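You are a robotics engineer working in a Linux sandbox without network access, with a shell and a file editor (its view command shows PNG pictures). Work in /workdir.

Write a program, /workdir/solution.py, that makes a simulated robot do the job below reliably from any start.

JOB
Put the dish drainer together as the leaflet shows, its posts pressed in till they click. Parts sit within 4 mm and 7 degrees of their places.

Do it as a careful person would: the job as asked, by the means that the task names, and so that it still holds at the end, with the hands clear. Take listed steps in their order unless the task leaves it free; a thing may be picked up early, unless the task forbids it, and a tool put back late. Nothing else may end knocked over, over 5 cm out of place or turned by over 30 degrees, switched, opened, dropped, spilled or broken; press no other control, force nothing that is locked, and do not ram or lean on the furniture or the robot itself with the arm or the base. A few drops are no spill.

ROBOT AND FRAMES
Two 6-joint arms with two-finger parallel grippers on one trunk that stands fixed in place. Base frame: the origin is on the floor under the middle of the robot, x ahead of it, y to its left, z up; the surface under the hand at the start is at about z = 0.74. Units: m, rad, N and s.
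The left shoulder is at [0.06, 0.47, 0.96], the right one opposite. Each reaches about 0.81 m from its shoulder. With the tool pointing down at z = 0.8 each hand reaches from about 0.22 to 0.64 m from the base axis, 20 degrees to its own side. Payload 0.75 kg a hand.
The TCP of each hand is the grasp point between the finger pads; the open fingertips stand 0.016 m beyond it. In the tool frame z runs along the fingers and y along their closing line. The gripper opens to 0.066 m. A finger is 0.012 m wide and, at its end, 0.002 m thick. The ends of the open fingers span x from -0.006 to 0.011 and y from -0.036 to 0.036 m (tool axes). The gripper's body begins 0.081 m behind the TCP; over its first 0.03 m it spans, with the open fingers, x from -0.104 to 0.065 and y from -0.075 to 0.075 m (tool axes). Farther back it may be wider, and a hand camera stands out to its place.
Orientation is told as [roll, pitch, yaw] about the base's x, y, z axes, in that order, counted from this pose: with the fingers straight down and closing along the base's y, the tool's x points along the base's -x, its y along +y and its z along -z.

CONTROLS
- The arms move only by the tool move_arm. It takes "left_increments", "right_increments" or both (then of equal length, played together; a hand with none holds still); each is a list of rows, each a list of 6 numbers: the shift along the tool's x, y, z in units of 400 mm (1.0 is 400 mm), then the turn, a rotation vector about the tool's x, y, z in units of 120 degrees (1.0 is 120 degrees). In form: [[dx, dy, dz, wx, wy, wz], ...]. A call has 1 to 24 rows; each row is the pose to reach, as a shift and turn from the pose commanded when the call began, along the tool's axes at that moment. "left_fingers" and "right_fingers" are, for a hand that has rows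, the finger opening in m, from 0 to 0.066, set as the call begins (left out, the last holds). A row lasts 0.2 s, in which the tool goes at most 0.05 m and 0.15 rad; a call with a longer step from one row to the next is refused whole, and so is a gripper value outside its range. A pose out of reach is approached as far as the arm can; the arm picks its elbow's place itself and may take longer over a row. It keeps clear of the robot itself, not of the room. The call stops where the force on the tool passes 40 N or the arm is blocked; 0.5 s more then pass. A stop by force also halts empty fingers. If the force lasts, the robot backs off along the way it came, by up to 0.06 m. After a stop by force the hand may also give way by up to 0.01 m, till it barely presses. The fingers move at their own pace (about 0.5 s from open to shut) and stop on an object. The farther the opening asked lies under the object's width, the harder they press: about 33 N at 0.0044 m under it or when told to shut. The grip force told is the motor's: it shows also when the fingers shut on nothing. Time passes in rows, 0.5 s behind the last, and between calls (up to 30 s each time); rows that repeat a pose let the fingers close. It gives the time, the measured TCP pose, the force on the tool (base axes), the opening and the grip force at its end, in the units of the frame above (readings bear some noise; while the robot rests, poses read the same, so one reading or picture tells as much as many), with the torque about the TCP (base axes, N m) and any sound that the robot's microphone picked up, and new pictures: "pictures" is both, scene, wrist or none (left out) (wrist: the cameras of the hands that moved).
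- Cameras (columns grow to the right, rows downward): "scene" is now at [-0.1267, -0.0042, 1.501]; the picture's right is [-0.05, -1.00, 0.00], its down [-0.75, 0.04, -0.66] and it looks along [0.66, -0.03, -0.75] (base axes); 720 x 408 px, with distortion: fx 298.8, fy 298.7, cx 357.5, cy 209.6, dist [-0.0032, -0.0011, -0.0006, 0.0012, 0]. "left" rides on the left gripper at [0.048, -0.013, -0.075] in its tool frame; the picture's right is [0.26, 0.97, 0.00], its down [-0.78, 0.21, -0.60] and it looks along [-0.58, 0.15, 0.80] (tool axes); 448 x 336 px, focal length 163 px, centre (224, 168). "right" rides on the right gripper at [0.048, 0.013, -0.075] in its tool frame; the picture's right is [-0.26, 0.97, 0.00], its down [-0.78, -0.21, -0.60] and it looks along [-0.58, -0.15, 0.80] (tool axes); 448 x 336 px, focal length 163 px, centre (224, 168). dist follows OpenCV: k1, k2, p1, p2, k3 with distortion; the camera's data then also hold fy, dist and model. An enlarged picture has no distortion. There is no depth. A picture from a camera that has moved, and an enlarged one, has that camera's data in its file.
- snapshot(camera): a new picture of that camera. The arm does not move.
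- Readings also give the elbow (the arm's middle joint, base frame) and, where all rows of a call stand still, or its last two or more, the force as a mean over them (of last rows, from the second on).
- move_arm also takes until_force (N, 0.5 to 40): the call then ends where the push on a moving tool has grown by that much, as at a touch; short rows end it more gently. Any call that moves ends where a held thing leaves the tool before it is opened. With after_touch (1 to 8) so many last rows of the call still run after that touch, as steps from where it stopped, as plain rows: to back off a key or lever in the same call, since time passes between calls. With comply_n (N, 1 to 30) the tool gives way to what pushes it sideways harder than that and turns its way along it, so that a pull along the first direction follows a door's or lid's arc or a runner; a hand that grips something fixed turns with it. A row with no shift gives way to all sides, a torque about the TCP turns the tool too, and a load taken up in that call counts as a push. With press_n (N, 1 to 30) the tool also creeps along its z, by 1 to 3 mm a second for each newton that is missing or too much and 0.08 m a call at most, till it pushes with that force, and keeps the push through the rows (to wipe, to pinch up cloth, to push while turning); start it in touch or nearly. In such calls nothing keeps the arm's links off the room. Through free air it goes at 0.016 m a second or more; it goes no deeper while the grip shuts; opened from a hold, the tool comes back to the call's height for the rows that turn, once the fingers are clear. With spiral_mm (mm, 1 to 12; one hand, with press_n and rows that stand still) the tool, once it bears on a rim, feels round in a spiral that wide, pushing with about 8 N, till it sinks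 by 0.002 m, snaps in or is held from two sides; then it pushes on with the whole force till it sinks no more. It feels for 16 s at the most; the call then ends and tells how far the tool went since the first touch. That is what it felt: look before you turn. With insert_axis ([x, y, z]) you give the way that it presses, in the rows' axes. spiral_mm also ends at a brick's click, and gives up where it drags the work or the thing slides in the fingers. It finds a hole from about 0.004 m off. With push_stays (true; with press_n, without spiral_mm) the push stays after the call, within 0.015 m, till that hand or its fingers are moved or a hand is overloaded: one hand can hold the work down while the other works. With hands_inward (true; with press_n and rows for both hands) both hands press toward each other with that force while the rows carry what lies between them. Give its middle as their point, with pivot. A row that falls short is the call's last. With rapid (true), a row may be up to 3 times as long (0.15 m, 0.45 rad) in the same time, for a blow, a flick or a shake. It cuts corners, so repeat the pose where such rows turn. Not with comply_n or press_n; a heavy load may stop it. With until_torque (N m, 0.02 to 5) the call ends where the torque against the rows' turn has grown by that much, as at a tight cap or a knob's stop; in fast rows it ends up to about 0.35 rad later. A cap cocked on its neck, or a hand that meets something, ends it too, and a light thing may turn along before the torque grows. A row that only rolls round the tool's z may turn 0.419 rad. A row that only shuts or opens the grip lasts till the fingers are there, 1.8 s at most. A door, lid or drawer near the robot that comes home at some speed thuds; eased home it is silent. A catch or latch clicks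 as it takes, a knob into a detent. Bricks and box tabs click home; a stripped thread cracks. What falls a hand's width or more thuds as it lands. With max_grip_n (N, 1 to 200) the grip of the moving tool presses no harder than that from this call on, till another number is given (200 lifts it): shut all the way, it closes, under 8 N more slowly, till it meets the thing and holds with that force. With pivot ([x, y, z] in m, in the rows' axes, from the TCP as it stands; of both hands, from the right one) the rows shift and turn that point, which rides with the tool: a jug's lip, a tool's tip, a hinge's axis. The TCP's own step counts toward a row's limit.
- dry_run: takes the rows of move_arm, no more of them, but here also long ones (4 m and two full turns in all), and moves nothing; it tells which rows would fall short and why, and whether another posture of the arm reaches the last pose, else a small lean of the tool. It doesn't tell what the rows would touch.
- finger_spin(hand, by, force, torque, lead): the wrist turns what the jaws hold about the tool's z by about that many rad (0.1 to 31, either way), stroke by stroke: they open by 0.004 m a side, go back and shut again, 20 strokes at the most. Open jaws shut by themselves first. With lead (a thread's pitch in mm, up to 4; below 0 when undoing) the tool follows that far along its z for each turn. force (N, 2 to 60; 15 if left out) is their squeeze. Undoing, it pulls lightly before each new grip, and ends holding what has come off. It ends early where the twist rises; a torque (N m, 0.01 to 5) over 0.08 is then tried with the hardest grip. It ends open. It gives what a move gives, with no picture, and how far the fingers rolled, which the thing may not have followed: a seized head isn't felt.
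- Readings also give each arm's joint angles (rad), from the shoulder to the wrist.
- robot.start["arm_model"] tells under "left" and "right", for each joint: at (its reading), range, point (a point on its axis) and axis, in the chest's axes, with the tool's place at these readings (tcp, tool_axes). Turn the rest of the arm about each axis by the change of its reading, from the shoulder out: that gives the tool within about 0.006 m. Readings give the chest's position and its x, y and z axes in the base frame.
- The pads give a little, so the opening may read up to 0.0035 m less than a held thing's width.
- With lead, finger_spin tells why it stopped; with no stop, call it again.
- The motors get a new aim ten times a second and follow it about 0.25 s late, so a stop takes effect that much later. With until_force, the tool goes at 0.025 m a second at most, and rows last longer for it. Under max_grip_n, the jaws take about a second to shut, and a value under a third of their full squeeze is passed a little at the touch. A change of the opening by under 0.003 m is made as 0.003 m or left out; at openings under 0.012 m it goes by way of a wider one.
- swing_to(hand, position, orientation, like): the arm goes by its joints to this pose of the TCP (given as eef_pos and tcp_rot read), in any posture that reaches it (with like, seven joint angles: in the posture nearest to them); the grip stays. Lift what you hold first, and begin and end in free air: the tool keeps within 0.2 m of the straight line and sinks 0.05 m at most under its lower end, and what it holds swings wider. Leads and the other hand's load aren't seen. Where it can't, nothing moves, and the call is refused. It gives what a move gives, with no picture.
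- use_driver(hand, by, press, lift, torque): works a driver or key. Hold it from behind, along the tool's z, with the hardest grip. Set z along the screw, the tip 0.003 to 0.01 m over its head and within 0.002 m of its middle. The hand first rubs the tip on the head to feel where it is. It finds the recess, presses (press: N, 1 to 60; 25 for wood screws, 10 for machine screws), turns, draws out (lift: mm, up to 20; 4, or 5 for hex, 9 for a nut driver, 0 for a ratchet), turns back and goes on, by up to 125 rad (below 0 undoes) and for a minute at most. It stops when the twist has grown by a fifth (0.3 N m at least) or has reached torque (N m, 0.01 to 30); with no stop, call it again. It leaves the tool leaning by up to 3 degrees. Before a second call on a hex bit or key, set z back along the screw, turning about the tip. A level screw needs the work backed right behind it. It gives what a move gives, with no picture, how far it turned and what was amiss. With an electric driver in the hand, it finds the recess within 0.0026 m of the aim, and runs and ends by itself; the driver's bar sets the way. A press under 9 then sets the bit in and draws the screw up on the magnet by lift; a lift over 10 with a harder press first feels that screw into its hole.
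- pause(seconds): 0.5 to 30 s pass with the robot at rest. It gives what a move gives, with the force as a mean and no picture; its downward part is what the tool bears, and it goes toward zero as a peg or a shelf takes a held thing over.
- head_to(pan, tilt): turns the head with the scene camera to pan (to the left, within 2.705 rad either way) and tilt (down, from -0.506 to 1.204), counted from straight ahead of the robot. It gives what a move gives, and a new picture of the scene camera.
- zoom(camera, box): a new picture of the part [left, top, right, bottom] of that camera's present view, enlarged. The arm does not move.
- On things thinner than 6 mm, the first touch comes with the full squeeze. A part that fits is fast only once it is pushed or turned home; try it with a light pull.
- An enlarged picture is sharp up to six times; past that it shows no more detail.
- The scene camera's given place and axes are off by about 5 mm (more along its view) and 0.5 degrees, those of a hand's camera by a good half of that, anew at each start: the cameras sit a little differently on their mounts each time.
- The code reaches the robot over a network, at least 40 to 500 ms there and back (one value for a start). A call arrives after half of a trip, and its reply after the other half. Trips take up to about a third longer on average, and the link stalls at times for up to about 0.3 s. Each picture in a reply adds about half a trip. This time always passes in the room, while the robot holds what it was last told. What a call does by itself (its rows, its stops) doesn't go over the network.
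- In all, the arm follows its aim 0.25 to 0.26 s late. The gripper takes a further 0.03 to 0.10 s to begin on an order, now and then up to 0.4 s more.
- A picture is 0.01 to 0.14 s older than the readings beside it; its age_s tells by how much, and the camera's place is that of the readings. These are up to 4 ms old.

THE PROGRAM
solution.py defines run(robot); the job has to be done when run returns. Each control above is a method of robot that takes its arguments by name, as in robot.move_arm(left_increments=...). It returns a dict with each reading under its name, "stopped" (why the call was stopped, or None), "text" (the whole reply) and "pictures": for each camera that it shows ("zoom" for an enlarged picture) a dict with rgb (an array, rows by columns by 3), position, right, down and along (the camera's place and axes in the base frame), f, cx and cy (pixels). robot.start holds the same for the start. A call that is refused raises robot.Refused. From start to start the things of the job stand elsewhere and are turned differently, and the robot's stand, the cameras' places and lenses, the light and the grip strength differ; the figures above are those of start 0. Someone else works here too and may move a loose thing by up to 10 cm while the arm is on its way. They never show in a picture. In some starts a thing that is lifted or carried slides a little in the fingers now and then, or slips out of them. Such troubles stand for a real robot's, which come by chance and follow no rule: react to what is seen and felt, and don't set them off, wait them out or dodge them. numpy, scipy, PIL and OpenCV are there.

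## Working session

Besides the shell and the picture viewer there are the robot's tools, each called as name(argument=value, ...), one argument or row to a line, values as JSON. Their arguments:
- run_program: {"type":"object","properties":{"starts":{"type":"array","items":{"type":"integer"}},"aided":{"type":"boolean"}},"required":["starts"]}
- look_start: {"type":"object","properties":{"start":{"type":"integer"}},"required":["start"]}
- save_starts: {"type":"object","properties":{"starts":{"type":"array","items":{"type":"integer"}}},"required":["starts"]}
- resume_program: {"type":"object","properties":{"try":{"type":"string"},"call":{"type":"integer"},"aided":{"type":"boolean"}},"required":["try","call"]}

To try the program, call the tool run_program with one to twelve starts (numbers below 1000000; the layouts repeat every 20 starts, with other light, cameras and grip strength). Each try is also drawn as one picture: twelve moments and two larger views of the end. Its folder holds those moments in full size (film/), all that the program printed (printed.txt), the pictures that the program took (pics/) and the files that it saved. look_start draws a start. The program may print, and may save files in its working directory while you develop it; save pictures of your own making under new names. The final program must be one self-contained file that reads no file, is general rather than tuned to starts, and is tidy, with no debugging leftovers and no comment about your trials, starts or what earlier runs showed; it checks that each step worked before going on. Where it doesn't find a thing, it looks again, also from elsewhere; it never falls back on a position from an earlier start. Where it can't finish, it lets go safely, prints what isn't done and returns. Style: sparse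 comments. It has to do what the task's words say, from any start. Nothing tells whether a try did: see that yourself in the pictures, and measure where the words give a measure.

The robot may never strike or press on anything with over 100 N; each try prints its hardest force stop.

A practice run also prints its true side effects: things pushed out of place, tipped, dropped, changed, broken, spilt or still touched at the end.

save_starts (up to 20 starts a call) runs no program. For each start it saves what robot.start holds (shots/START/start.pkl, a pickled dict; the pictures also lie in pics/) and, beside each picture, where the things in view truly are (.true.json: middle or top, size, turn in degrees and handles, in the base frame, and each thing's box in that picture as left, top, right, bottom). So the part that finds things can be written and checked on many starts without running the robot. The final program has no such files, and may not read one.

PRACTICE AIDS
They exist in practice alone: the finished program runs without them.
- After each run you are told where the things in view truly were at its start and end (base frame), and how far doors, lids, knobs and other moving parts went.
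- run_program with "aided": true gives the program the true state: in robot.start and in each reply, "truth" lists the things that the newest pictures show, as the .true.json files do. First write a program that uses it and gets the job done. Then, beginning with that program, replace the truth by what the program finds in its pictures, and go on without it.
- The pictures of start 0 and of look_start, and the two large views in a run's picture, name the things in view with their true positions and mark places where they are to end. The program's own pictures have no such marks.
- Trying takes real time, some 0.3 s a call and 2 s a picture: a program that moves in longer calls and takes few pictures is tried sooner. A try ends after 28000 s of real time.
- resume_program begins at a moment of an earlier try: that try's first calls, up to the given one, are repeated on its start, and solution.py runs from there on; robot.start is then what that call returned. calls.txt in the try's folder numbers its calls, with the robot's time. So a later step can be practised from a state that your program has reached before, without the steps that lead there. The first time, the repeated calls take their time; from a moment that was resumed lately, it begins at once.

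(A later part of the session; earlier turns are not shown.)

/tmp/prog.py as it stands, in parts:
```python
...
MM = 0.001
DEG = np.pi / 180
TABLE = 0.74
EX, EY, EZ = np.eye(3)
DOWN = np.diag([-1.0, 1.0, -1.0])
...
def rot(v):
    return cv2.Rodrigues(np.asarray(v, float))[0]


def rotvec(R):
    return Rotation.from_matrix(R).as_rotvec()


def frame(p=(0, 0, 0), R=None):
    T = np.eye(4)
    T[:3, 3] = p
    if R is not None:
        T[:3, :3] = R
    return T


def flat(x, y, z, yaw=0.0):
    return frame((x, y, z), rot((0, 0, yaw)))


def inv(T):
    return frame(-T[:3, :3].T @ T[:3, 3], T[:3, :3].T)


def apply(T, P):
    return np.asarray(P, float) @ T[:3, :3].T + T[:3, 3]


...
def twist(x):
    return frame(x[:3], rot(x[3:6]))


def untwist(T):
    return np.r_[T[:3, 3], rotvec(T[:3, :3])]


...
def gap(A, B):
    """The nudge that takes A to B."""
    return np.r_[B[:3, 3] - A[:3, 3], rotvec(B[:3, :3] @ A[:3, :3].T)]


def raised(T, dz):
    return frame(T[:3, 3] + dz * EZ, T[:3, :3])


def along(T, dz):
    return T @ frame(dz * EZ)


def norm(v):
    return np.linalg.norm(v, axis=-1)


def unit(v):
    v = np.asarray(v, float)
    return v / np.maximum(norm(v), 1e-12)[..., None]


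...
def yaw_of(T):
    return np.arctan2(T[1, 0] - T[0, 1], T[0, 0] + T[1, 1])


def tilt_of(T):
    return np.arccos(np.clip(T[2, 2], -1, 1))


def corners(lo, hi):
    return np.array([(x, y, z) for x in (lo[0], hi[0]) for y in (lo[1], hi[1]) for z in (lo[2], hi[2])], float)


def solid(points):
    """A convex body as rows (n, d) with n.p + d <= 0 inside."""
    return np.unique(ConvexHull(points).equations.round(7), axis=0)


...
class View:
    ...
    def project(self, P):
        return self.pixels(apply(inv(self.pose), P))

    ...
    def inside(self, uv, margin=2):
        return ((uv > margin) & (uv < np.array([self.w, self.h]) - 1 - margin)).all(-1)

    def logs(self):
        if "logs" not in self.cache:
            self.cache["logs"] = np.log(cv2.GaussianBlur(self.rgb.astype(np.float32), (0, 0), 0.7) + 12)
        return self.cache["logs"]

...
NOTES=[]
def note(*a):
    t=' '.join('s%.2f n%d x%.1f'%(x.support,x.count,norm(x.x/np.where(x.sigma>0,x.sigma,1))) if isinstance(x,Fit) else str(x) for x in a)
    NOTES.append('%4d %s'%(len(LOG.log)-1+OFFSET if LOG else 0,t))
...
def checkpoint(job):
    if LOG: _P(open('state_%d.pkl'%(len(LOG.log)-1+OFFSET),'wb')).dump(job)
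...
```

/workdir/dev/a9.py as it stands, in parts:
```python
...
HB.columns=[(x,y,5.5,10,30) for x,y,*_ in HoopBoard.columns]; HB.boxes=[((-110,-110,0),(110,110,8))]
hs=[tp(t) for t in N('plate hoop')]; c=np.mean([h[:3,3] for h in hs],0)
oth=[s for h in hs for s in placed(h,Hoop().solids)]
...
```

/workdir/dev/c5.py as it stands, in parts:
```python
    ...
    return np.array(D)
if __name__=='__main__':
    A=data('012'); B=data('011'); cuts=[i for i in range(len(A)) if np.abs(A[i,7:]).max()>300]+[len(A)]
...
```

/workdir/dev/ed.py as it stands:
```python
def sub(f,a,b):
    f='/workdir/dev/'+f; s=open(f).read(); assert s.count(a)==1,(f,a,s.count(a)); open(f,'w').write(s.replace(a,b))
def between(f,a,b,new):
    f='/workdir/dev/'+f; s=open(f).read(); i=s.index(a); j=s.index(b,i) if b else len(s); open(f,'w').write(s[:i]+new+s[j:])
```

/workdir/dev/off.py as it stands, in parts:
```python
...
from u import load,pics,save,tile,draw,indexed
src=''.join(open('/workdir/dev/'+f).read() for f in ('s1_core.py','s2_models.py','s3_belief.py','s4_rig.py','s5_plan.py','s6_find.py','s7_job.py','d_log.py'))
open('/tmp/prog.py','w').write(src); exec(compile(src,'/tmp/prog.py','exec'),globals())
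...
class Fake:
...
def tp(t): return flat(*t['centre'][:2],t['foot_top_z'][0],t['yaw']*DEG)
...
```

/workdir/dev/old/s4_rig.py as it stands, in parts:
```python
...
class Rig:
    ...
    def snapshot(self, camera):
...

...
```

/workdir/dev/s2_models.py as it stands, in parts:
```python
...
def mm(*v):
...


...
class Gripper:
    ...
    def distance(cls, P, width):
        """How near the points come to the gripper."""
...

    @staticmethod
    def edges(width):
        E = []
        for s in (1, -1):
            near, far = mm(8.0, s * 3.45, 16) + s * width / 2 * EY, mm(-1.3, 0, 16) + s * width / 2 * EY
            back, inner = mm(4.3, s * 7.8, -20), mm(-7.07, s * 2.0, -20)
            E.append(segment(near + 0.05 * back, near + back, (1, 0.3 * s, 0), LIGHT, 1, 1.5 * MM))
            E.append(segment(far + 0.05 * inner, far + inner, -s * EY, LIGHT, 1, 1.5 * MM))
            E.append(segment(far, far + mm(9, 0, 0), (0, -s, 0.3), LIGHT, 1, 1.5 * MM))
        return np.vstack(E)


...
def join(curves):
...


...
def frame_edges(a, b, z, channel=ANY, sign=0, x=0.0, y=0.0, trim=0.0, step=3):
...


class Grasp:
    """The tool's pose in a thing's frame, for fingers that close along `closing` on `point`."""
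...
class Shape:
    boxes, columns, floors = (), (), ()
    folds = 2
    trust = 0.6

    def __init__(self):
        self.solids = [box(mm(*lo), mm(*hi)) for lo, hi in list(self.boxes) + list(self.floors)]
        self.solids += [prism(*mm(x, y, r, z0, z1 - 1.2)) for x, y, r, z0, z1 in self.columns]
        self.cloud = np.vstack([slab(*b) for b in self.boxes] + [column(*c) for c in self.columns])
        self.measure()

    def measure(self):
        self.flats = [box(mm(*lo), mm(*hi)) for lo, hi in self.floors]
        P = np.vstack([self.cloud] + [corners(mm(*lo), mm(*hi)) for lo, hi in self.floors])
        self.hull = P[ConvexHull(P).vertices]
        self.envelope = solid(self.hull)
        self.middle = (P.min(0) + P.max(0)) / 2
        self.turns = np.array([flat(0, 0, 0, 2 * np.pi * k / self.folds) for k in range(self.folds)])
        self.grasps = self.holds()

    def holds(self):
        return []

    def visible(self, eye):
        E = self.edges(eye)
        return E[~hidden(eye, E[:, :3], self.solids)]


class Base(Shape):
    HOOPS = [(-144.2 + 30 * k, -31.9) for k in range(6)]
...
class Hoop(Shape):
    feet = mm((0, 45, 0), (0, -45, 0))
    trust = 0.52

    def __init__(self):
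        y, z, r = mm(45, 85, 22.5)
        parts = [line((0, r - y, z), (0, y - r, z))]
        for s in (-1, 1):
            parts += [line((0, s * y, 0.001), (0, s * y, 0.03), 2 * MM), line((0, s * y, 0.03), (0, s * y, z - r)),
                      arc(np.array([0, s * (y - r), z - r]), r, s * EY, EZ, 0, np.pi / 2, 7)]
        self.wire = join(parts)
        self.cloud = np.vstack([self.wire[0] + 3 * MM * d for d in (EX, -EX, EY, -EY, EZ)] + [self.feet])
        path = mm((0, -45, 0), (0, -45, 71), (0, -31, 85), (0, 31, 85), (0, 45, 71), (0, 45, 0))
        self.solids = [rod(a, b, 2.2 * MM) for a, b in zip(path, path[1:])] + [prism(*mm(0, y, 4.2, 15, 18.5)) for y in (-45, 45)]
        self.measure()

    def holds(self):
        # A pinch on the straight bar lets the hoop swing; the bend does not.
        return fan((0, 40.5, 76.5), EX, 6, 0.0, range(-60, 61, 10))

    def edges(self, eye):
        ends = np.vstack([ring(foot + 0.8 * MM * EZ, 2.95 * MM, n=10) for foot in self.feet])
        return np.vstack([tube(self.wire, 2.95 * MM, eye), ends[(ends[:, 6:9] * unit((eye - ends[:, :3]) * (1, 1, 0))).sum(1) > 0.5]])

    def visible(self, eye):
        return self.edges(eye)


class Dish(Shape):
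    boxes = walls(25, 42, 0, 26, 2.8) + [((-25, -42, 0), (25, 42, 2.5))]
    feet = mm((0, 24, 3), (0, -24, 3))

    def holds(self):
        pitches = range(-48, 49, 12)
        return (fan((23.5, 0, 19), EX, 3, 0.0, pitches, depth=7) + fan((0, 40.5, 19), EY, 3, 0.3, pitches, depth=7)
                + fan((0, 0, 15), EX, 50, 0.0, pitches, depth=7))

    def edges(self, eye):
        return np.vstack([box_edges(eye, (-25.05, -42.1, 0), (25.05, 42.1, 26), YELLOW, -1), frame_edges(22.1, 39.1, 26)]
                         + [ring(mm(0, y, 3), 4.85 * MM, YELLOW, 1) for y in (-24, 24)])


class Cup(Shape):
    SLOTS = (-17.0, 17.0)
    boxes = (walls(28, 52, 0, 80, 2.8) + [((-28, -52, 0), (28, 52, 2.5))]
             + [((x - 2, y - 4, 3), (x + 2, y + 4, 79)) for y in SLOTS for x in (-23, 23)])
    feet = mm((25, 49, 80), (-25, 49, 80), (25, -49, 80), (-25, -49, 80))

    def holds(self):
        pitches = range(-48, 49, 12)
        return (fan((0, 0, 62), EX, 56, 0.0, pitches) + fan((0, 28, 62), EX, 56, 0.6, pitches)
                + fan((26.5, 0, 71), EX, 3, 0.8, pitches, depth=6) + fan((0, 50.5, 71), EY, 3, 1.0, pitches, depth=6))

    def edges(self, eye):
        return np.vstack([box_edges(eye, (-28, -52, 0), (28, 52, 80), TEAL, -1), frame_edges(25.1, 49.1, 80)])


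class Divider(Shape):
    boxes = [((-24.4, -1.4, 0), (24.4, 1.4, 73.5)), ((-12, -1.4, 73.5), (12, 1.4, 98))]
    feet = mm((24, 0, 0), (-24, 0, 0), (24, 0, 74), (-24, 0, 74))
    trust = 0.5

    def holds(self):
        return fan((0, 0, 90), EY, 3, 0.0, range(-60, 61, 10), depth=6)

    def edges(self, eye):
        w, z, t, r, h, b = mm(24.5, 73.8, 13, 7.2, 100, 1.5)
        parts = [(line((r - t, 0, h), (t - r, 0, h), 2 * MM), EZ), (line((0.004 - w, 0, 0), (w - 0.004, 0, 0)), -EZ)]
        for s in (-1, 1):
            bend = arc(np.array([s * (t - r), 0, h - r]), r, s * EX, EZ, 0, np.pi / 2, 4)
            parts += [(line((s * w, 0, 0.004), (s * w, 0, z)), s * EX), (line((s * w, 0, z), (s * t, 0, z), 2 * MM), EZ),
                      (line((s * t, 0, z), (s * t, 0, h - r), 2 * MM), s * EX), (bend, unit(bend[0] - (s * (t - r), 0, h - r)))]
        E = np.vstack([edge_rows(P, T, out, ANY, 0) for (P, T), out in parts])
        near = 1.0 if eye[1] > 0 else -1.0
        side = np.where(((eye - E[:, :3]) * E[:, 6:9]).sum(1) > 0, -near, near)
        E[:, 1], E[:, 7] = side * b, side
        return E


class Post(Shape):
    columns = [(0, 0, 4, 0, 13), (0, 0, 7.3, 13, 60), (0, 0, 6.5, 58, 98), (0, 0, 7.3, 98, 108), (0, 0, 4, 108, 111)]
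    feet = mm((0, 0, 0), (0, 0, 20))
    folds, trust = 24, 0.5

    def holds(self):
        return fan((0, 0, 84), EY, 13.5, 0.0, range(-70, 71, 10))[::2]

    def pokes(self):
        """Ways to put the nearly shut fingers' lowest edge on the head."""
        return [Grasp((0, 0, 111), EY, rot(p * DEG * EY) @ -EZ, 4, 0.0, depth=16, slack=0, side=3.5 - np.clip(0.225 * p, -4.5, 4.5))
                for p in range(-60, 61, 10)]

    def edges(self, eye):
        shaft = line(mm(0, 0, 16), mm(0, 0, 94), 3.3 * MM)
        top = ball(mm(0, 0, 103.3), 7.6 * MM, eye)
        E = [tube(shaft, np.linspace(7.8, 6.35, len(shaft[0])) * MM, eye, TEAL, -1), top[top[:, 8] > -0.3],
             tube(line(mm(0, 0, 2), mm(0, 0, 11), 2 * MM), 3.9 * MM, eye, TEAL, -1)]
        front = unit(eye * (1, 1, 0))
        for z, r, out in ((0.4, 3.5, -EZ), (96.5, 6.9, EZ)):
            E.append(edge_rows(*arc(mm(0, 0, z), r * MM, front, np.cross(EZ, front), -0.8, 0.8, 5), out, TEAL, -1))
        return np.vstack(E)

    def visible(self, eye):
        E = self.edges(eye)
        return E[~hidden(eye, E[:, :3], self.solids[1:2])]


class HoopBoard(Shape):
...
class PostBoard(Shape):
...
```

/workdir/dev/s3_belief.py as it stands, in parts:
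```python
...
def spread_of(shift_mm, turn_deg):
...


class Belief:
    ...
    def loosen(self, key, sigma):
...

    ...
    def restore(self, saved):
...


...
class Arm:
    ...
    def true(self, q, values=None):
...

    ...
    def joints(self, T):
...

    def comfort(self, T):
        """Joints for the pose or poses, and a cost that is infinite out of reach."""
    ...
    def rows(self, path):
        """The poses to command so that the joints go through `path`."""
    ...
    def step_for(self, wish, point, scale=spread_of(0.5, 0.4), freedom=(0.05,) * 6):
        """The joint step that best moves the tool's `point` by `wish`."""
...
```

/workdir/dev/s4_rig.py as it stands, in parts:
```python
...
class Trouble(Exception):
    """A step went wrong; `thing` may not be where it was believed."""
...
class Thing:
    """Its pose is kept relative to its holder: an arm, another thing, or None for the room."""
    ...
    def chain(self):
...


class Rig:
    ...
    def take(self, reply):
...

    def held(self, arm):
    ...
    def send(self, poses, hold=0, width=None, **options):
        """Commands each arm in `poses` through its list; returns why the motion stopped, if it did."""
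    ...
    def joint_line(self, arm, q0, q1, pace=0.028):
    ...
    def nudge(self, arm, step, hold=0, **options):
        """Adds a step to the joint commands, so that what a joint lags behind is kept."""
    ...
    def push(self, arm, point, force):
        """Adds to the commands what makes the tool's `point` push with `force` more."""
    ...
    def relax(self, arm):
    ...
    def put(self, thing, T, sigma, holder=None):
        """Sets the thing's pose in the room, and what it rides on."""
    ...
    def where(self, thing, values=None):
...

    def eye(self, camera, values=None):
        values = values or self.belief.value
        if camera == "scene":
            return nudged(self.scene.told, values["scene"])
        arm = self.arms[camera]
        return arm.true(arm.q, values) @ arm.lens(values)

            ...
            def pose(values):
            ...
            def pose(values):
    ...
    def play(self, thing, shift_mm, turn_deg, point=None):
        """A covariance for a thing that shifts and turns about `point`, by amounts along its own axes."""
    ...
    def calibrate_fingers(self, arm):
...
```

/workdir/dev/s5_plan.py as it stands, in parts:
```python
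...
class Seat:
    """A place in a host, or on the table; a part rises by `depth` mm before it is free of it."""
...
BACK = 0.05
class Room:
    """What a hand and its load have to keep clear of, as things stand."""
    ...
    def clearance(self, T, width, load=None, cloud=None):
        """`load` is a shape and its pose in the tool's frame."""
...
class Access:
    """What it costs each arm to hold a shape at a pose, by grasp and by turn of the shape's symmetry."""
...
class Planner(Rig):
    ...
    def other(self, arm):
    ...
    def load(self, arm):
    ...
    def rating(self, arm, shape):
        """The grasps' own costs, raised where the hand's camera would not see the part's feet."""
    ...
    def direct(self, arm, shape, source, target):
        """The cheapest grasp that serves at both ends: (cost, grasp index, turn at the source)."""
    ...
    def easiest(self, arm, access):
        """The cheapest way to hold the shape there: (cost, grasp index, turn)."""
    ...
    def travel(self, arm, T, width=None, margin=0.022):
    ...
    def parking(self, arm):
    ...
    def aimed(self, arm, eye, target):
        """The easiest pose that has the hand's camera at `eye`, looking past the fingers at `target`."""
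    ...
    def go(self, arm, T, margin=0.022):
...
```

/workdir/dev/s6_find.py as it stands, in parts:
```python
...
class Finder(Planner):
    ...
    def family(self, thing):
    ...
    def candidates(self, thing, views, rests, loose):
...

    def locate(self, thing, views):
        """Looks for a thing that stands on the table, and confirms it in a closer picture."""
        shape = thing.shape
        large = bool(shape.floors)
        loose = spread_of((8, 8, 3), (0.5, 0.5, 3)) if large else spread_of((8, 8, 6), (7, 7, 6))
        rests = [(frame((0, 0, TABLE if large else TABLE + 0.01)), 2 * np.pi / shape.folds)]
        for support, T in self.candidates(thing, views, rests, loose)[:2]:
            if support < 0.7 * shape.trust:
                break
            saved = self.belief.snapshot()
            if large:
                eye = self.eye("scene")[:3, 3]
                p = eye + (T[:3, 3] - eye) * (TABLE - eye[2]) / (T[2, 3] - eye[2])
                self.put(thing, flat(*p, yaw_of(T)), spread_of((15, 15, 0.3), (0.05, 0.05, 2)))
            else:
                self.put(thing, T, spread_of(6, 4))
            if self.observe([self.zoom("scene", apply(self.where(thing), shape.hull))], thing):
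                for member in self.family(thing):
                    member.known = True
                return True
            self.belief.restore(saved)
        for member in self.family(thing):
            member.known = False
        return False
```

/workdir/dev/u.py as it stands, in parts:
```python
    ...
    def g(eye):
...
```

```bash
cd /workdir/dev; python - <<'E'
from ed import *
sub('s2_models.py','''    folds = 2
    trust = 0.6
''','''    folds = 2
    trust = 0.6
    falls = ()
''')
sub('s2_models.py','''    def holds(self):
        return []
''','''    def holds(self):
        return []

    def rests(self, fallen):
        """The ways it can stand or lie, each with the turn after which it looks the same."""
        ways = [(np.eye(3), 2 * np.pi / self.folds)] + [(rot(np.array(v) * DEG), 2 * np.pi) for v in self.falls if fallen]
        floor = TABLE if self.floors else TABLE + 0.007
        return [(frame((0, 0, floor - (self.hull @ R[2]).min()), R), period) for R, period in ways]
''')
sub('s2_models.py','''    trust = 0.52
''','''    trust, falls = 0.52, [(0, 90, 0)]
''')
sub('s2_models.py','''    feet = mm((0, 24, 3), (0, -24, 3))
''','''    feet = mm((0, 24, 3), (0, -24, 3))
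    falls = [(0, 90, 0), (90, 0, 0), (180, 0, 0)]
''')
sub('s2_models.py','''(-25, -49, 80))
''','''(-25, -49, 80))
    falls = Dish.falls
''')
sub('s2_models.py','''(-24, 0, 74))
    trust = 0.5
''','''(-24, 0, 74))
    trust, falls = 0.5, [(90, 0, 0)]
''')
sub('s2_models.py','folds, trust = 24, 0.5','folds, trust, falls = 24, 0.55, [(0, 90, 0)]')
between('s6_find.py','    def locate',None,'''    def locate(self, thing, views, fallen=False):
        """Looks for a thing on the table, and confirms it in a closer picture."""
        shape, camera = thing.shape, views[0].camera
        large = bool(shape.floors)
        loose = spread_of((8, 8, 3), (0.5, 0.5, 3)) if large else spread_of((8, 8, 6), (7, 7, 6))
        for view in views:
            view.pose = self.eye(camera)
        for support, T in self.candidates(thing, views, shape.rests(fallen), loose)[:2]:
            if support < 0.7 * shape.trust:
                break
            saved = self.belief.snapshot()
            if large:
                eye = self.eye(camera)[:3, 3]
                p = eye + (T[:3, 3] - eye) * (TABLE - eye[2]) / (T[2, 3] - eye[2])
                self.put(thing, flat(*p, yaw_of(T)), spread_of((15, 15, 0.3), (0.05, 0.05, 2)))
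            else:
                self.put(thing, T, spread_of(6, 4))
            if self.observe([self.zoom(camera, self.hull(thing))], thing):
                for member in self.family(thing):
                    member.known = True
                return True
            self.belief.restore(saved)
        for member in self.family(thing):
            member.known = False
        return False

    def free_arms(self, p):
        return sorted((a for a in self.arms.values() if not self.held(a)), key=lambda a: norm(a.chain.shoulder - p))

    def confirm(self, thing, arm=None):
        """Whether the thing is about where it is believed, as seen from above and by the arm's camera."""
        views = [self.zoom(camera, self.hull(thing)) for camera in ["scene"] + ([arm.name] if arm else [])]
        if thing.shape.floors:
            return self.observe(views, thing, self.play(thing, (1, 1, 0), (0, 0, 0.3)), self.play(thing, (8, 8, 0), (0, 0, 3)))
        return self.observe(views, thing, self.play(thing, 0.7, 0.7), self.play(thing, 4, 4))

    def peer(self, arm, target):
        """Brings the hand's camera to look down at `target` from its own side."""
        T = self.aimed(arm, target + 0.14 * unit((arm.chain.shoulder - target) * (1, 1, 0)) + (1.06 - target[2]) * EZ, target)
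        if T is not None:
            self.go(arm, T, 0.04)
        return T is not None

    def look_closer(self, thing):
        target = self.hull(thing).mean(0)
        for arm in self.free_arms(target):
            seen = self.peer(arm, target) and self.confirm(thing, arm)
            self.go(arm, self.parking(arm), 0.04)
            if seen:
                return True
        return False

    def search(self, thing):
        """Looks all over the table, from above and then with the hands' cameras."""
        last = self.hull(thing).mean(0)
        fallen = thing.grasp is not None
        if self.locate(thing, self.overview(), fallen):
            return
        spots = [np.array([x, y, TABLE]) for x in (0.33, 0.52) for y in (-0.38, -0.13, 0.13, 0.38)]
        for spot in sorted(spots, key=lambda p: norm(p - last)):
            for arm in self.free_arms(spot)[:1]:
                self.go(self.other(arm), self.parking(self.other(arm)), 0.04)
                area = spot + corners((-0.16, -0.16, 0), (0.16, 0.16, 0.05))
                if self.peer(arm, spot) and self.locate(thing, [self.zoom(arm.name, area)], fallen):
                    return self.go(arm, self.parking(arm), 0.04)
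        raise Trouble("the %s was not found" % thing.name)
''')
sub('s4_rig.py','''    def eye(self''','''    def hull(self, thing):
        return apply(self.where(thing), thing.shape.hull)

    def eye(self''')
open('/workdir/dev/s7_job.py','w').write('''

# ---------------------------------------------------------------- handling parts

class Handler(Finder):
    def views_of(self, arm, near, wide):
        return [self.zoom(arm.name, near, 0.012), self.zoom("scene", wide)]

    def grip_play(self, part, shift_mm, turn_deg):
        """A covariance for a held part that moves about the pads, by amounts along the tool's axes."""
        L = np.eye(6)
        L[:3, 3:] = np.cross(np.eye(3), self.foot(part) - part.grasp.pad).T
        return L @ np.diag(spread_of(shift_mm, turn_deg) ** 2) @ L.T

    def foot(self, part):
        return self.belief.value[part.name][:3, 3]

    def seat_pose(self, seat):
        return self.where(seat.host) @ seat.pose

    def tool_for(self, part, seat, turn, height):
        return self.seat_pose(seat) @ frame(height * EZ) @ turn @ inv(self.belief.value[part.name])

    def standing(self, part, seat):
        """How far the part is off the seat: sideways at its foot, in height, and in tilt."""
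        D = inv(self.seat_pose(seat)) @ self.where(part)
        ends = part.shape.hull[part.shape.hull[:, 2] < 4 * MM] if part.shape.folds < 4 else np.zeros((1, 3))
        side = min(norm((apply(D, ends) - apply(turn, ends))[:, :2]).max() for turn in part.shape.turns)
        return side, D[2, 3], tilt_of(D)

    def sits(self, part, seat, height=0.004):
        return (np.array(self.standing(part, seat)) < (0.004, height, 6.5 * DEG)).all()

    def follow_host(self, views, host):
        if host and not self.observe(views, host, self.play(host, (0.5, 0.5, 0.1), (0, 0, 0.2)), self.play(host, (4, 4, 0.1), (0, 0, 2))):
            raise Trouble("the %s has been moved" % host.name, host)

    def approach(self, arm, part, grasp, hold):
        """Hovers before the part and measures it; False if it stands elsewhere than planned."""
        planned, host = self.hull(part), part.holder
        hover = along(self.where(part) @ hold, -BACK)
        self.travel(arm, hover, 0.066 if Room(self, arm).clearance(hover, 0.066) > 0.012 else max(grasp.opening, 0.03))
        views = self.views_of(arm, planned, np.vstack([planned, self.hull(host)]) if host else planned)
        self.follow_host(views[1:], host)
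        if not self.observe(views, part, self.play(part, 1, 1), self.play(part, 5, 5)):
            raise Trouble("the %s is not where it was" % part.name, part)
        return norm(self.hull(part) - planned).max() < 0.012

    def withdraw(self, arm, grasp):
        self.relax(arm)
        self.grip(arm, grasp.opening, 3)
        self.glide(arm, along(arm.pose, -BACK), grasp.pad, 0.02, 0.006)

    def take_hold(self, arm, part, grasp, hold):
        T, pad = self.where(part) @ hold, frame(grasp.pad)
        self.grip(arm, grasp.opening, 2)
        if self.glide(arm, along(T, -0.025), grasp.pad) or norm(arm.force) < 12:
            self.glide(arm, T, grasp.pad, 0.009, 0.002)
        miss = arm.miss(T, grasp.pad)
        if norm(miss[:3]) < 5 * MM:
            self.grip(arm, 0.0, 5)
        note("  grip %.1f" % (arm.width / MM), miss[:3] / MM, miss[3:] / DEG)  # DEV
        if not max(grasp.width - 4.5 * MM, 0.8 * MM) < arm.width < grasp.width + 3 * MM:
            self.withdraw(arm, grasp)
            raise Trouble("the hand did not get hold of the %s" % part.name, part)
        off = untwist(inv(arm.pose @ pad) @ T @ pad) * (1, 0, 1, 0, 1, 0)
        self.put(part, arm.pose @ pad @ twist(off) @ inv(hold @ pad), np.zeros(6), arm)
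        part.grasp = grasp
        self.belief.loosen(part.name, self.grip_play(part, (1.2, 0.5, 1.2), 2.0))

    def release(self, part, seat):
        """Lets go of a part that is borne by the seat."""
        arm, T, S = part.holder, self.where(part), self.seat_pose(seat)
        if self.sits(part, seat, 0.008):
            T = min(S @ part.shape.turns, key=lambda U: norm(gap(U, T)[3:]))
        self.put(part, T, spread_of((0.8, 0.8, 1.5), 1.0), seat.host)
        part.seat = seat if seat.host else None
        self.withdraw(arm, part.grasp)
        if not self.confirm(part, arm):
            raise Trouble("the %s is not seen in its place" % part.name, part)
        note("PLACED", part.name, np.array(self.standing(part, seat)) / (MM, MM, DEG))  # DEV

    def comes_along(self, arm, seat):
        """Whether the seat's host has been lifted off the table."""
        host, saved, before = seat.host, self.belief.snapshot(), self.seat_pose(seat)
        views = self.views_of(arm, apply(before, corners(mm(-70, -70, 0), mm(70, 70, 25))), self.hull(host))
        seen = self.observe(views, host, self.play(host, (2, 2, 6), (2, 2, 1), seat.pose[:3, 3]))
        moved = gap(before, self.seat_pose(seat))
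        note("  host moved", moved[:3] / MM, moved[3:] / DEG)  # DEV
        self.belief.restore(saved)
        return not seen or moved[2] > 2.5 * MM

    def draw_out(self, part):
        """Lifts the part out of its seat in short steps, and puts it back if it binds there."""
        arm, seat, foot = part.holder, part.seat, self.foot(part)
        self.relax(arm)
        start, axis = arm.pose, self.seat_pose(seat)[:3, 2]
        drag, checks = 5.5, [0.012, seat.depth + 0.006]
        for _ in range(20 + int(seat.depth / 0.002)):
            miss = arm.miss(start, foot)
            height = -miss[:3] @ axis
            note("  draw h %.1f" % (height / MM), miss[:2] / MM, miss[3:] / DEG, arm.force, arm.lead * 1e3)  # DEV
            if height > checks[0] or (-arm.force[2] > drag and height > 0.005):
                if self.comes_along(arm, seat):
                    break
                drag, checks = max(drag, 1 - arm.force[2]), [h for h in checks if h > height]
                if not checks:
                    part.seat = None
                    return
            wish = 0.6 * miss
            wish[:3] += axis * (0.6 * height + 0.004)
            if self.nudge(arm, arm.step_for(wish, foot), 2):
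                break
        self.sink(arm, start, foot)
        self.release(part, seat)
        raise Trouble("the %s binds in its seat" % part.name, part)

    def look_at_seat(self, part, seat):
        arm = part.holder
        near = np.vstack([self.hull(part), apply(self.seat_pose(seat), corners(mm(-45, -55, 15), mm(45, 55, 15)))])
        views = self.views_of(arm, near, near) + [self.zoom(self.other(arm).name, near)]
        self.follow_host(views, seat.host)
        if not self.observe(views, part, self.grip_play(part, (0.5, 0.2, 0.5), 1.0), self.grip_play(part, (4, 0.5, 4), (5, 8, 5)),
                            self.grip_play(part, (6, 0.5, 6), (12, 20, 8))):
            raise Trouble("the %s is not seen in the hand" % part.name, part)
        note("  standing", np.array(self.standing(part, seat)) / (MM, MM, DEG))  # DEV

    def feed(self, part, seat, turn):
        """Lowers the part onto its seat's mouth, steering its foot; True once it has sunk in."""
        arm, borne = part.holder, 0
        span = 0.0 if part.shape.folds > 2 else norm(part.shape.feet[:, :2]).max()
        steer = spread_of(0.3, (4, 4, 0.3 * MM / max(span, 0.003) / DEG))
        for k in range(30):
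            foot = self.foot(part)
            miss = arm.miss(self.tool_for(part, seat, turn, seat.depth), foot)
            over, off, bears = -miss[2], norm(miss[:2]) + span * abs(miss[5]), arm.force[2] > 4.5
            note("  feed over %.1f off %.1f" % (over / MM, off / MM), miss[:2] / MM, miss[3:] / DEG, arm.force, arm.lead * 1e3)  # DEV
            if over < -0.0045:
                return True
            borne += bears
            if borne > 9:
                break
            if bears and borne == 3:
                self.look_at_seat(part, seat)
                continue
            step = (1.0 if bears else 0.45) * arm.step_for(miss * (1, 1, 0, 1, 1, 1), foot, steer * (1, 1, 20, 1, 1, 1), (2e-3, 1e-5, 1e-5, 0.02, 0.02, 0.02))
            if not bears and (over < 0 or off < 1.2 * MM + 0.25 * over + 0.1 * MM * k):
                step += arm.step_for(np.r_[-1.5 * MM * EZ, 0, 0, 0], foot)
            if self.nudge(arm, step, 2):
                break
        return False

    def sink(self, arm, T, point):
        """Lowers the tool's `point` till it is borne, which should be with the tool at T."""
        self.relax(arm)
        for _ in range(int(norm(arm.miss(T, point)[:3]) / 0.005) + 8):
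            miss = arm.miss(T, point)
            note("  sink h %.1f" % (-miss[2] / MM), miss[:2] / MM, miss[3:] / DEG, arm.force)  # DEV
            if arm.force[2] > (4.5 if -miss[2] < 0.004 else 9) or miss[2] > 0.003:
                break
            wish = 0.4 * miss
            wish[2] = np.clip(0.6 * miss[2], -0.008, -0.002)
            if self.nudge(arm, arm.step_for(wish, point), 2):
                break

    def press(self, arm, point, clicks):
        """Pushes the tool's `point` straight down till a further click is heard or the fingers slide."""
        start = apply(arm.pose, point)
        for _ in range(14):
            note("  press", (apply(arm.pose, point) - start) / MM, arm.force, arm.lead * 1e3)  # DEV
            if self.clicks > clicks or arm.force[2] > 33 or norm(apply(arm.pose, point) - start) > 0.0045:
                break
            if self.push(arm, point, np.r_[0.6 * arm.force[:2], -4]):
                break
        return self.clicks > clicks

    def insert(self, part, seat, turn, click):
        """Puts the held part into the seat; a post is pressed home if `click`, and else left loose."""
        arm, clicks = part.holder, self.clicks
        self.travel(arm, self.tool_for(part, seat, turn, seat.depth + 0.018))
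        for _ in range(4):
            self.look_at_seat(part, seat)
            self.glide(arm, self.tool_for(part, seat, turn, seat.depth + 0.008), self.foot(part), 0.008, 0.002)
            if not seat.depth:
                break
            if self.feed(part, seat, turn):
                self.look_at_seat(part, seat)
                if self.sits(part, seat, seat.depth - 0.003):
                    break
            self.relax(arm)
            self.glide(arm, raised(arm.pose, 0.014), self.foot(part))
        else:
            raise Trouble("the %s does not go in" % part.name, part)
        if part.shape.pokes and not click:
            self.glide(arm, self.tool_for(part, seat, turn, 0.005), self.foot(part), 0.003, 0.002)
        else:
            self.sink(arm, self.tool_for(part, seat, turn, 0.0), self.foot(part))
        if click:
            self.press(arm, self.foot(part), clicks)
        part.clicked = self.clicks > clicks
        self.release(part, seat)

    def poke(self, post):
        """Presses a post that stands loose in its socket home from above."""
        access = Access(self, post, self.where(post), 0.01, post.shape.pokes)
        cost, f, s, arm = min((self.easiest(arm, access) + (arm,) for arm in self.arms.values()), key=lambda o: o[0])
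        note("POKE", post.name, arm.name, cost, f)  # DEV
        if np.isinf(cost):
            raise Trouble("no hand reaches the head of the %s" % post.name)
        grasp, hold, clicks = access.grasps[f], access.holds[f, s], self.clicks
        self.park(self.other(arm))
        if self.approach(arm, post, grasp, hold):
            T = self.where(post) @ hold
            self.grip(arm, grasp.opening, 5)
            self.glide(arm, raised(T, 0.007), grasp.pad, 0.012, 0.0015)
            self.sink(arm, T, grasp.pad)
            post.clicked = self.press(arm, grasp.pad, clicks)
            self.relax(arm)
            self.glide(arm, along(raised(arm.pose, 0.01), -0.03), grasp.pad, 0.015, 0.006)


# ---------------------------------------------------------------- the job

class Job(Handler):
    def __init__(self, robot):
        super().__init__(robot)
        self.base = self.add("base", Base())
        self.hoop_board, self.post_board = self.add("hoop board", HoopBoard()), self.add("post board", PostBoard())
        self.cup, self.dish = self.add("cutlery cup", Cup()), self.add("sponge dish", Dish())
        self.racks = {}
        hoops = self.stock("hoop", Hoop(), [Seat(self.hoop_board, *p, 10, 26) for p in HoopBoard.HOOPS])
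        dividers = self.stock("divider", Divider(), [Seat(self.post_board, *p, 10, 17) for p in PostBoard.DIVIDERS])
        posts = self.stock("post", Post(), [Seat(self.post_board, *p, 12, 16) for p in PostBoard.POSTS])
        self.steps = [
            (hoops, [Seat(self.base, *p, Base.FLOOR, 18) for p in Base.HOOPS]),
            ([self.dish], [Seat(self.base, *Base.PEGS, Base.FLOOR, 12)]),
            ([self.cup], [Seat(self.base, *Base.WELL, Base.FLOOR, 14)]),
            (dividers, [Seat(self.cup, 0, y, 4, 76) for y in Cup.SLOTS]),
            (posts, [Seat(self.base, *p, 11, 13) for p in Base.POSTS])]
        self.places = {part: seats for parts, seats in self.steps for part in parts}

    def add(self, name, shape):
        thing = Thing(name, shape)
        self.belief.put(name, np.eye(4), np.zeros(6))
        self.things.append(thing)
        return thing

    def stock(self, name, shape, seats):
        parts = [self.add("%s %d" % (name, k + 1), shape) for k in range(len(seats))]
        for part, seat in zip(parts, seats):
            part.holder, part.seat, self.racks[part] = seat.host, seat, seats
            self.belief.put(part.name, seat.pose, spread_of((0.7, 0.7, 0.3), 1.0))
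        return parts

    def survey(self):
        arms = list(self.arms.values())
        self.send({arm: arm.rows(self.joint_line(arm, arm.q, arm.joints(self.parking(arm))[0])) for arm in arms}, width=0.066)
        self.scene = View(self.take(self.robot.head_to(pan=0.0, tilt=0.95))["pictures"]["scene"])
        views = self.overview()
        for thing in (self.base, self.cup, self.post_board, self.dish, self.hoop_board):
            self.locate(thing, views)
        if not self.base.known:
            self.search(self.base)
        self.fence()
        for arm in arms:
            self.calibrate(arm)
            self.park(arm)

    def fence(self):
        """Keeps the hands off the wall on the left and off the leaflet behind the base."""
        left = self.arms["left"]
        if self.hoop_board.known:
            left.wall = max(left.wall, self.hull(self.hoop_board)[:, 1].max() + 0.07)
        far, y = self.hull(self.base)[:, 0].max() + 0.015, self.where(self.base)[1, 3]
        self.keep_out = [solid([(far + d + 0.42 * z, y + s, TABLE + z) for d in (0, 0.3) for s in (-0.2, 0.35) for z in (0, 0.28)])]

    def calibrate(self, arm):
        """Learns the arm's joint offsets from pictures of the base taken in different postures."""
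        self.calibrate_fingers(arm)
        for k, (yaw, lean, side) in enumerate(((0, 0, 0), (-60, 25, 0), (60, 20, -50), (0, 25, 40))):
            base = self.where(self.base)
            way = base[:3, 3] - arm.chain.shoulder
            out = np.arctan2(way[1], way[0])
            tip = out + side * DEG * arm.out
            R = rot(lean * DEG * np.array([np.sin(tip), -np.cos(tip), 0])) @ rot((out + yaw * DEG * arm.out) * EZ) @ DOWN
            gaze = R @ unit((-0.33, 0, 1))
            height = 0.19 if k == 0 else 0.15
            T = frame(base[:3, 3] + gaze * (height + 0.05) / gaze[2] - R @ arm.mount[:3, 3], R)
            T[2, 3] = TABLE + height
            while np.isinf(arm.comfort(T)[1]) and norm(T[:2, 3] - arm.chain.shoulder[:2]) > 0.3:
                T[:2, 3] -= 0.01 * unit(T[:2, 3] - arm.chain.shoulder[:2])
            while Room(self, arm).clearance(T, 0.066) < 0.035 and T[2, 3] < 1.0:
                T = raised(T, 0.01)
            if np.isfinite(arm.comfort(T)[1]):
                self.travel(arm, T, margin=0.035)
                self.observe([self.zoom(arm.name, self.hull(self.base))], self.base, self.play(self.base, (0.2, 0.2, 0), 0))

    def park(self, arm):
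        """Takes the hand aside, to where its camera sees the base from the side."""
        x, y, z = self.where(self.base)[:3, 3]
        T = self.aimed(arm, np.array([min(x - 0.08, 0.38), np.clip(y + arm.out * 0.36, -0.42, 0.42), 1.03]), np.array([x, y, z + 0.03]))
        self.go(arm, self.parking(arm) if T is None else T)

    def vacant(self, part, seats):
        return [s for s in seats if not any(t.seat is s for t in self.things if t is not part)]

    def done(self, part):
        return part.known and part.seat in self.places[part] and (part.clicked if part.shape.pokes else self.sits(part, part.seat))

    def table_spots(self, part):
        """Bare places on the table near the middle, where the part fits upright."""
        view, room = self.overview()[1], Room(self, None, [part])
        shoulders = np.array([arm.chain.shoulder for arm in self.arms.values()])
        low, high = part.shape.hull.min(0), part.shape.hull.max(0)
        patch = np.array([(x, y, 0) for x in np.linspace(low[0] - 0.01, high[0] + 0.01, 7) for y in np.linspace(low[1] - 0.01, high[1] + 0.01, 9)])

        def colours(P):
            uv = view.project(P)
            return view.logs()[tuple(uv[view.inside(uv)].astype(int).T[::-1])]
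        bare = np.median(colours(apply(self.where(self.base), frame_edges(176, 121, 0)[:, :3])), 0)
        spots = []
        for x, y in sorted(np.mgrid[0.24:0.6:0.015, -0.3:0.3:0.03].reshape(2, -1).T, key=lambda p: norm(shoulders[:, :2] - p).max()):
            for yaw in np.arange(0, np.pi, np.pi / 4):
                P = apply(flat(x, y, TABLE, yaw), patch)
                tint = colours(P) - bare
                plain = len(tint) == len(P) and tint.mean(1).min() > -0.55 and np.ptp(tint, axis=1).max() < 0.25
                if plain and distance(P, room.flats) > 0.002 and all(norm(s.pose[:2, 3] - (x, y)) > 0.04 or yaw_of(s.pose) != yaw for s in spots):
                    spots.append(Seat(None, x / MM, y / MM, TABLE / MM, 0, yaw))
            if len(spots) > 11:
                break
        return spots

    def stops(self, part, seat):
        """The seat, then the places where the part can stand on its way there, each with the cost of going on."""
        yield seat, 0.0
        stages = self.vacant(part, self.racks[part] + self.places[part]) if part in self.racks else self.table_spots(part)
        target = self.access(part, seat)
        for stage in stages:
            if stage not in (seat, part.seat) and (part.shape.pokes or stage not in self.places[part]):
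                between = self.access(part, stage)
                onward = min(self.direct(arm, part.shape, between, target)[0] for arm in self.arms.values())
                if np.isfinite(onward):
                    yield stage, onward + 1.5

    def access(self, part, seat, grasps=None):
        return Access(self, part, self.seat_pose(seat), seat.depth + 0.018, grasps)

    def plan(self, part, seat):
        """The cheapest way to pick the part up for the seat: (cost, grasp index, turn, arm)."""
        source = Access(self, part, self.where(part), part.seat.depth + 0.012 if part.seat else 0.02)
        best = (np.inf,)
        for stop, onward in self.stops(part, seat):
            target = self.access(part, stop)
            for arm in self.arms.values():
                cost, f, s = self.direct(arm, part.shape, source, target)
                if cost + onward < best[0]:
                    best = cost + onward, f, s, arm
            if best[0] < 2.5:
                break
        return best

    def fetch(self, parts, seat):
        for part in parts:
            cost, *choice = self.plan(part, seat)
            if choice:
                break
        else:
            raise Trouble("no hand can bring the %s to its place" % part.name)
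        (f, s, arm), shape, clicks = choice, part.shape, self.clicks
        grasp = shape.grasps[f]
        hold = shape.turns[s] @ grasp.pose
        note("FETCH", part.name, arm.name, "%.2f lean %.0f" % (cost, np.arccos(-(self.where(part) @ hold)[2, 2]) / DEG), grasp.pose[:3, 3] / MM)  # DEV
        self.park(self.other(arm))
        if not self.approach(arm, part, grasp, hold):
            return
        try:
            self.take_hold(arm, part, grasp, hold)
            if shape.pokes and self.clicks > clicks:
                part.clicked = True
                return self.release(part, part.seat)
            if part.seat:
                self.draw_out(part)
        except Trouble:
            self.rating(arm, shape)[f] += 0.5
            raise
        self.glide(arm, raised(arm.pose, 0.012), self.foot(part), 0.012, 0.004)

    def deliver(self, part, seat):
        """Puts the held part into the seat, or somewhere to be gripped anew."""
        arm, grasp, best = part.holder, copy.copy(part.grasp), (np.inf,)
        grasp.pose, grasp.cost = inv(self.belief.value[part.name]), 0.0
        for stop, onward in self.stops(part, seat):
            cost, _, s = self.easiest(arm, self.access(part, stop, [grasp]))
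            if cost + onward < best[0]:
                best = cost + onward, stop, part.shape.turns[s]
            if best[0] < 2.5:
                break
        note("DELIVER", part.name, "%.2f" % best[0], best[1:] and best[1] is seat)  # DEV
        if np.isinf(best[0]):
            raise Trouble("the %s cannot be brought to its place" % part.name, part)
        self.park(self.other(arm))
        self.insert(part, *best[1:], click=bool(part.shape.pokes) and best[1] is seat)

    def advance(self, parts, seats):
        """One move towards filling the first open seat."""
        seat = next(s for s in seats if not any(p.seat is s and self.done(p) for p in parts))
        todo = sorted((p for p in parts if not self.done(p)),
                      key=lambda p: (not isinstance(p.holder, Arm), p.seat is not seat, norm(self.where(p)[:3, 3] - self.where(self.base)[:3, 3])))
        part = todo[0]
        if isinstance(part.holder, Arm):
            self.deliver(part, seat)
        elif part.shape.pokes and part.seat is seat and self.sits(part, seat, 0.006):
            self.poke(part)
        else:
            self.fetch(todo[:1] if part.seat is seat else todo, seat)

    def recover(self, thing):
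        """Finds a thing again: where it was, in a seat nearby, or anywhere on the table."""
        if thing.known and (self.confirm(thing) or self.look_closer(thing)):
            return
        last = self.where(thing)
        for seat in self.vacant(thing, self.racks.get(thing, []) + self.places.get(thing, [])):
            if seat.host.known and norm(self.seat_pose(seat)[:2, 3] - last[:2, 3]) < 0.015:
                self.put(thing, self.seat_pose(seat), spread_of((1, 1, 3), 2), seat.host)
                thing.seat = seat
                if self.confirm(thing) or self.look_closer(thing):
                    return
        self.put(thing, last, spread_of(5, 5))
        thing.known, thing.clicked, thing.seat = False, False, None
        self.search(thing)
        note("FOUND", thing.name, self.where(thing)[:3, 3], rotvec(self.where(thing)[:3, :3]) / DEG)  # DEV

    def regroup(self, doubted):
        """Takes the hands aside and checks the doubted things and all that stands free."""
        for arm in self.arms.values():
            self.go(arm, self.parking(arm), 0.04)
        for thing in self.things:
            if not isinstance(thing.holder, Arm) and (thing.holder is None or thing in doubted):
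                self.recover(thing)

    def fill(self, parts, seats):
        source = self.where(parts[0])[:3, 3]
        shoulder = min((arm.chain.shoulder for arm in self.arms.values()), key=lambda p: norm(p - source))
        seats = sorted(seats, key=lambda s: -norm(self.seat_pose(s)[:3, 3] - shoulder))
        doubted, troubles = [t for t in self.things if not t.known], 0
        for _ in range(12 + 8 * len(parts)):
            try:
                if doubted:
                    self.regroup(doubted)
                    doubted = []
                if all(map(self.done, parts)):
                    return
                checkpoint(self)  # DEV
                self.advance(parts, seats)
            except Trouble as trouble:
                note("TROUBLE", trouble)  # DEV
                doubted, troubles = doubted + [trouble.thing], troubles + 1
                if troubles > 3 + len(parts):
                    raise
        raise Trouble("the step takes too many moves")

    def assemble(self):
        if not self.base.known:  # DEV
            self.survey()
        for _ in range(2):
            for parts, seats in self.steps:
                self.fill(parts, seats)
            self.regroup(list(self.places))
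            if all(map(self.done, self.places)):
                break


def run(robot):
    Job(robot).assemble()
''')
sub('s2_models.py','''    falls = ()
''','''    falls = pokes = ()
''')
between('s2_models.py','    def pokes(self)','    def edges','')
sub('s2_models.py','''    folds, trust, falls = 24, 0.55, [(0, 90, 0)]
''','''    folds, trust, falls = 24, 0.55, [(0, 90, 0)]
    # Ways to put the lowest edge of the nearly shut fingers on its head.
    pokes = [Grasp((0, 0, 111), EY, rot(p * DEG * EY) @ -EZ, 4, 0.0, depth=16, slack=0, side=3.5 - np.clip(0.225 * p, -4.5, 4.5))
             for p in range(-60, 61, 10)]
''')
E
cat > b2.py <<'E'
# offline planner check from true layouts
from off import *
import json
import off
def setup(n):
    st=pickle.load(open(f'/workdir/shots/{n}/start.pkl','rb')); j=Job(Fake(st))
    tr={}
    for f in glob.glob(f'/workdir/shots/{n}/pics/*.true.json'):
        d=json.load(open(f)); d=d if isinstance(d,list) else d.get('things',d.get('truth'))
        for t in d: tr[(t['name'],tuple(t['centre']))]=t
    N=lambda s:[t for t in tr.values() if s in t['name']]
    z=np.zeros(6)
    j.put(j.base,tp(N('drainer')[0]),z); j.put(j.cup,tp(N('cutlery')[0]),z); j.put(j.dish,tp(N('sponge')[0]),z)
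    h=N('plate hoop'); c=np.mean([t['centre'] for t in h],0); j.put(j.hoop_board,flat(c[0],c[1],.74,h[0]['yaw']*DEG),z)
    d=N('divider'); c=np.mean([t['centre'] for t in d],0); j.put(j.post_board,flat(c[0],c[1],.74,d[0]['yaw']*DEG)@frame(mm(88,47,0)),z)
    for t in j.things: t.known=True
    for a in j.arms.values(): a.q=a.joints(frame(np.array(j.PARK)*(1,a.out,1),DOWN))[0]
    j.fence()
    return j
out=[]
def lean(T): return np.arccos(-T[2,2])/DEG
class J(Job):
    def follow(s,arm,path,**k):
        arm.q=path[-1]
        if k.get('width') is not None: arm.width=k['width']
    def overview(s): s.scene.camera='scene'; return [s.scene]*3
    def zoom(s,*a): return None
    def observe(s,*a): return True
    def take_hold(s,arm,part,g,hold):
        T=s.where(part)@hold; arm.q=arm.joints(T)[0]; arm.width=g.width
        s.put(part,s.where(part),np.zeros(6),arm); part.grasp=g
        out.append(' '+part.name[0]+':'+arm.name[0].upper()+'%.0f'%lean(T)+('w' if g.width<.004 and part in(s.cup,s.dish) else ''))
    def draw_out(s,part):
        arm=part.holder; arm.q=arm.joints(raised(arm.pose,part.seat.depth+.006))[0]; part.seat=None
    def glide(s,arm,T,*a): arm.q=arm.joints(T)[0]; return True
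    def sink(s,arm,T,*a): arm.q=arm.joints(T)[0]
    def feed(s,part,seat,turn): part.holder.q=part.holder.joints(s.tool_for(part,seat,turn,seat.depth-.005))[0]; return True
    def grip(s,arm,w,rows=0): arm.width=w
    def press(s,arm,p,c):
        if s.held(arm) and POKE: return False
        if not s.held(arm): out.append('!'+arm.name[0].upper()+'%.0f'%lean(arm.pose))
        s.clicks+=1; return True
    def release(s,part,seat):
        if seat not in s.places[part] or part.shape.pokes and not part.clicked and not POKE: out.append('>'+(seat.host.name[0] if seat.host else str(seat.pose[:2,3])))
        Job.release(s,part,seat)
def quiet(*a):
    NOTES.append(' '.join(map(str,a)))
    if a[0]=='TROUBLE': out.append(' ?'+str(a[1]))
off.note=quiet
POKE='p' in sys.argv
if __name__=='__main__':
  for n in [int(a) for a in sys.argv[1:] if a.isdigit()]:
    j=setup(n); j.__class__=J; out.clear(); t=time.time()
    try: j.assemble()
    except Trouble as e: out.append(' !!'+str(e))
    print(n,''.join(out),'%.0fs'%(time.time()-t),flush=True)
  if 'v' in sys.argv: print('\n'.join(NOTES))
E
sh mk.sh; (python b2.py 0 1 2 3 4 5 6 7 8 9 > /tmp/a.txt 2>&1 & python b2.py p 10 11 12 13 14 15 16 17 18 19 > /tmp/b.txt 2>&1; wait); cat /tmp/a.txt /tmp/b.txt | cut -c1-260
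```

```text
0  h:L10 h:L30 h:L10 h:L10 h:L10 h:L10 s:R12w c:R12 d:R20 d:R10 p:R40>b p:L40 p:R40>b p:L40 p:R40 p:R30 4s
1  h:L10 h:L30 h:L30 h:L30 h:L10 h:L10 s:R0w c:R0 d:R0 d:R0 p:R40>b p:L10 p:R40 p:R20 p:R10 4s
2  h:L10 h:L30 h:L30 h:L10 h:L10 h:L10 s:R0w c:R0 d:R0 d:R0 p:R30>b p:L20 p:R30 p:R20 p:R0 4s
3  h:L10 h:L30 h:L30 h:L10 h:L10 h:L10 s:R0w c:R0 d:R0 d:R0 p:R40 p:R30 p:R10 p:R0 4s
4  h:L10 h:L30 h:L30 h:L30 h:L30 h:L10 s:R0w c:R0 d:R10 d:R0 p:R30>b p:L40 p:R50 p:R30 p:R20 6s
5  h:L10 h:L10 h:L10 h:L10 h:L10 h:L30 s:R12w c:R12 d:R20 d:R10 p:R30>b p:L30 p:R30>b p:L30 p:R40 p:R30 5s
6  h:L10 h:L30 h:L30 h:L10 h:L10 h:L10 s:R0w c:R0 d:R0 d:R0 p:R50 p:R30 p:R10 p:R0 4s
7  h:L30 h:L10 h:L10 h:L10 h:L10 h:L10 s:R0w>[0.26 0.  ] s:L0w c:R0>[0.26 0.  ] c:L0 d:L40 d:L30 p:R10>b p:L0 p:R30 p:R20 p:R0 6s
8  h:L10 h:L30 h:L30 h:L10 h:L10 h:L10 s:R0w c:R0 d:R0 d:R0 p:R40>b p:L10 p:R40 p:R20 p:R10 5s
9  h:L30 h:L30 h:L30 h:L30 h:L30 h:L10 s:R24w c:R24 d:R50 d:R30 p:R40 p:R20 p:R10 p:R0 4s
10  h:L30 h:L30 h:L30 h:L10 h:L10 h:L10 s:R12w c:R0 d:R20 d:R10 p:R60 p:L40!L30 p:R10>p p:R60!L40 p:R40!R40 p:R20!R30 5s
11  h:L10 h:L30 h:L30 h:L30 h:L30 h:L10 s:R0w c:R0 d:R0 d:R0 p:R50!L0 p:R30!L10 p:R10!R20 p:R0!R0 5s
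12  h:L10 h:L30 h:L30 h:L30 h:L30 h:L10 s:R0w c:R0 d:R0 d:R0 p:R20 p:L30!L10 p:R40!L20 p:R20!R30 p:R10!R10 6s
13  h:L10 h:L30 h:L30 h:L30 h:L10 h:L10 s:R0w c:R0 d:R0 d:R0 p:R40 p:L10!L10 p:R40!L20 p:R20!R20 p:R10!R10 5s
14  h:L10 h:L30 h:L30 h:L10 h:L10 h:L10 s:R12w c:R0 d:R0 d:R0 p:R40 p:L10!L10 p:R40!L20 p:R20!R20 p:R10!R10 4s
15  h:L10 h:L30 h:L30 h:L30 h:L30 h:L10 s:R0w c:R0 d:R10 d:R0 p:R30 p:L40!L20 p:R50!L30 p:R30!R30 p:R20!R20 7s
16  h:L10 h:L10 h:L10 h:L10 h:L10 h:L10 s:R12w c:R0 d:R10 d:R0 p:R30 p:L10!L0 p:R50!L0 p:R30!L10 p:R20!R20 4s
17  h:L10 h:L30 h:L10 h:L10 h:L10 h:L10 s:R0w c:R0 d:R0 d:R0 p:R40 p:L10!L10 p:R40!L20 p:R20!R20 p:R10!R10 5s
18  h:L10 h:L30 h:L30 h:L30 h:L10 h:L10 s:R12w c:R0 d:R0 d:R0 p:R30 p:L10!L0 p:R30!L10 p:R10!R10 p:R0!R0 6s
19  h:L10 h:L30 h:L30 h:L10 h:L10 h:L10 s:R0w c:R0 d:R10 d:R0 p:R30 p:L40!L10 p:R50!L30 p:R30!R30 p:R20!R20 5s
```

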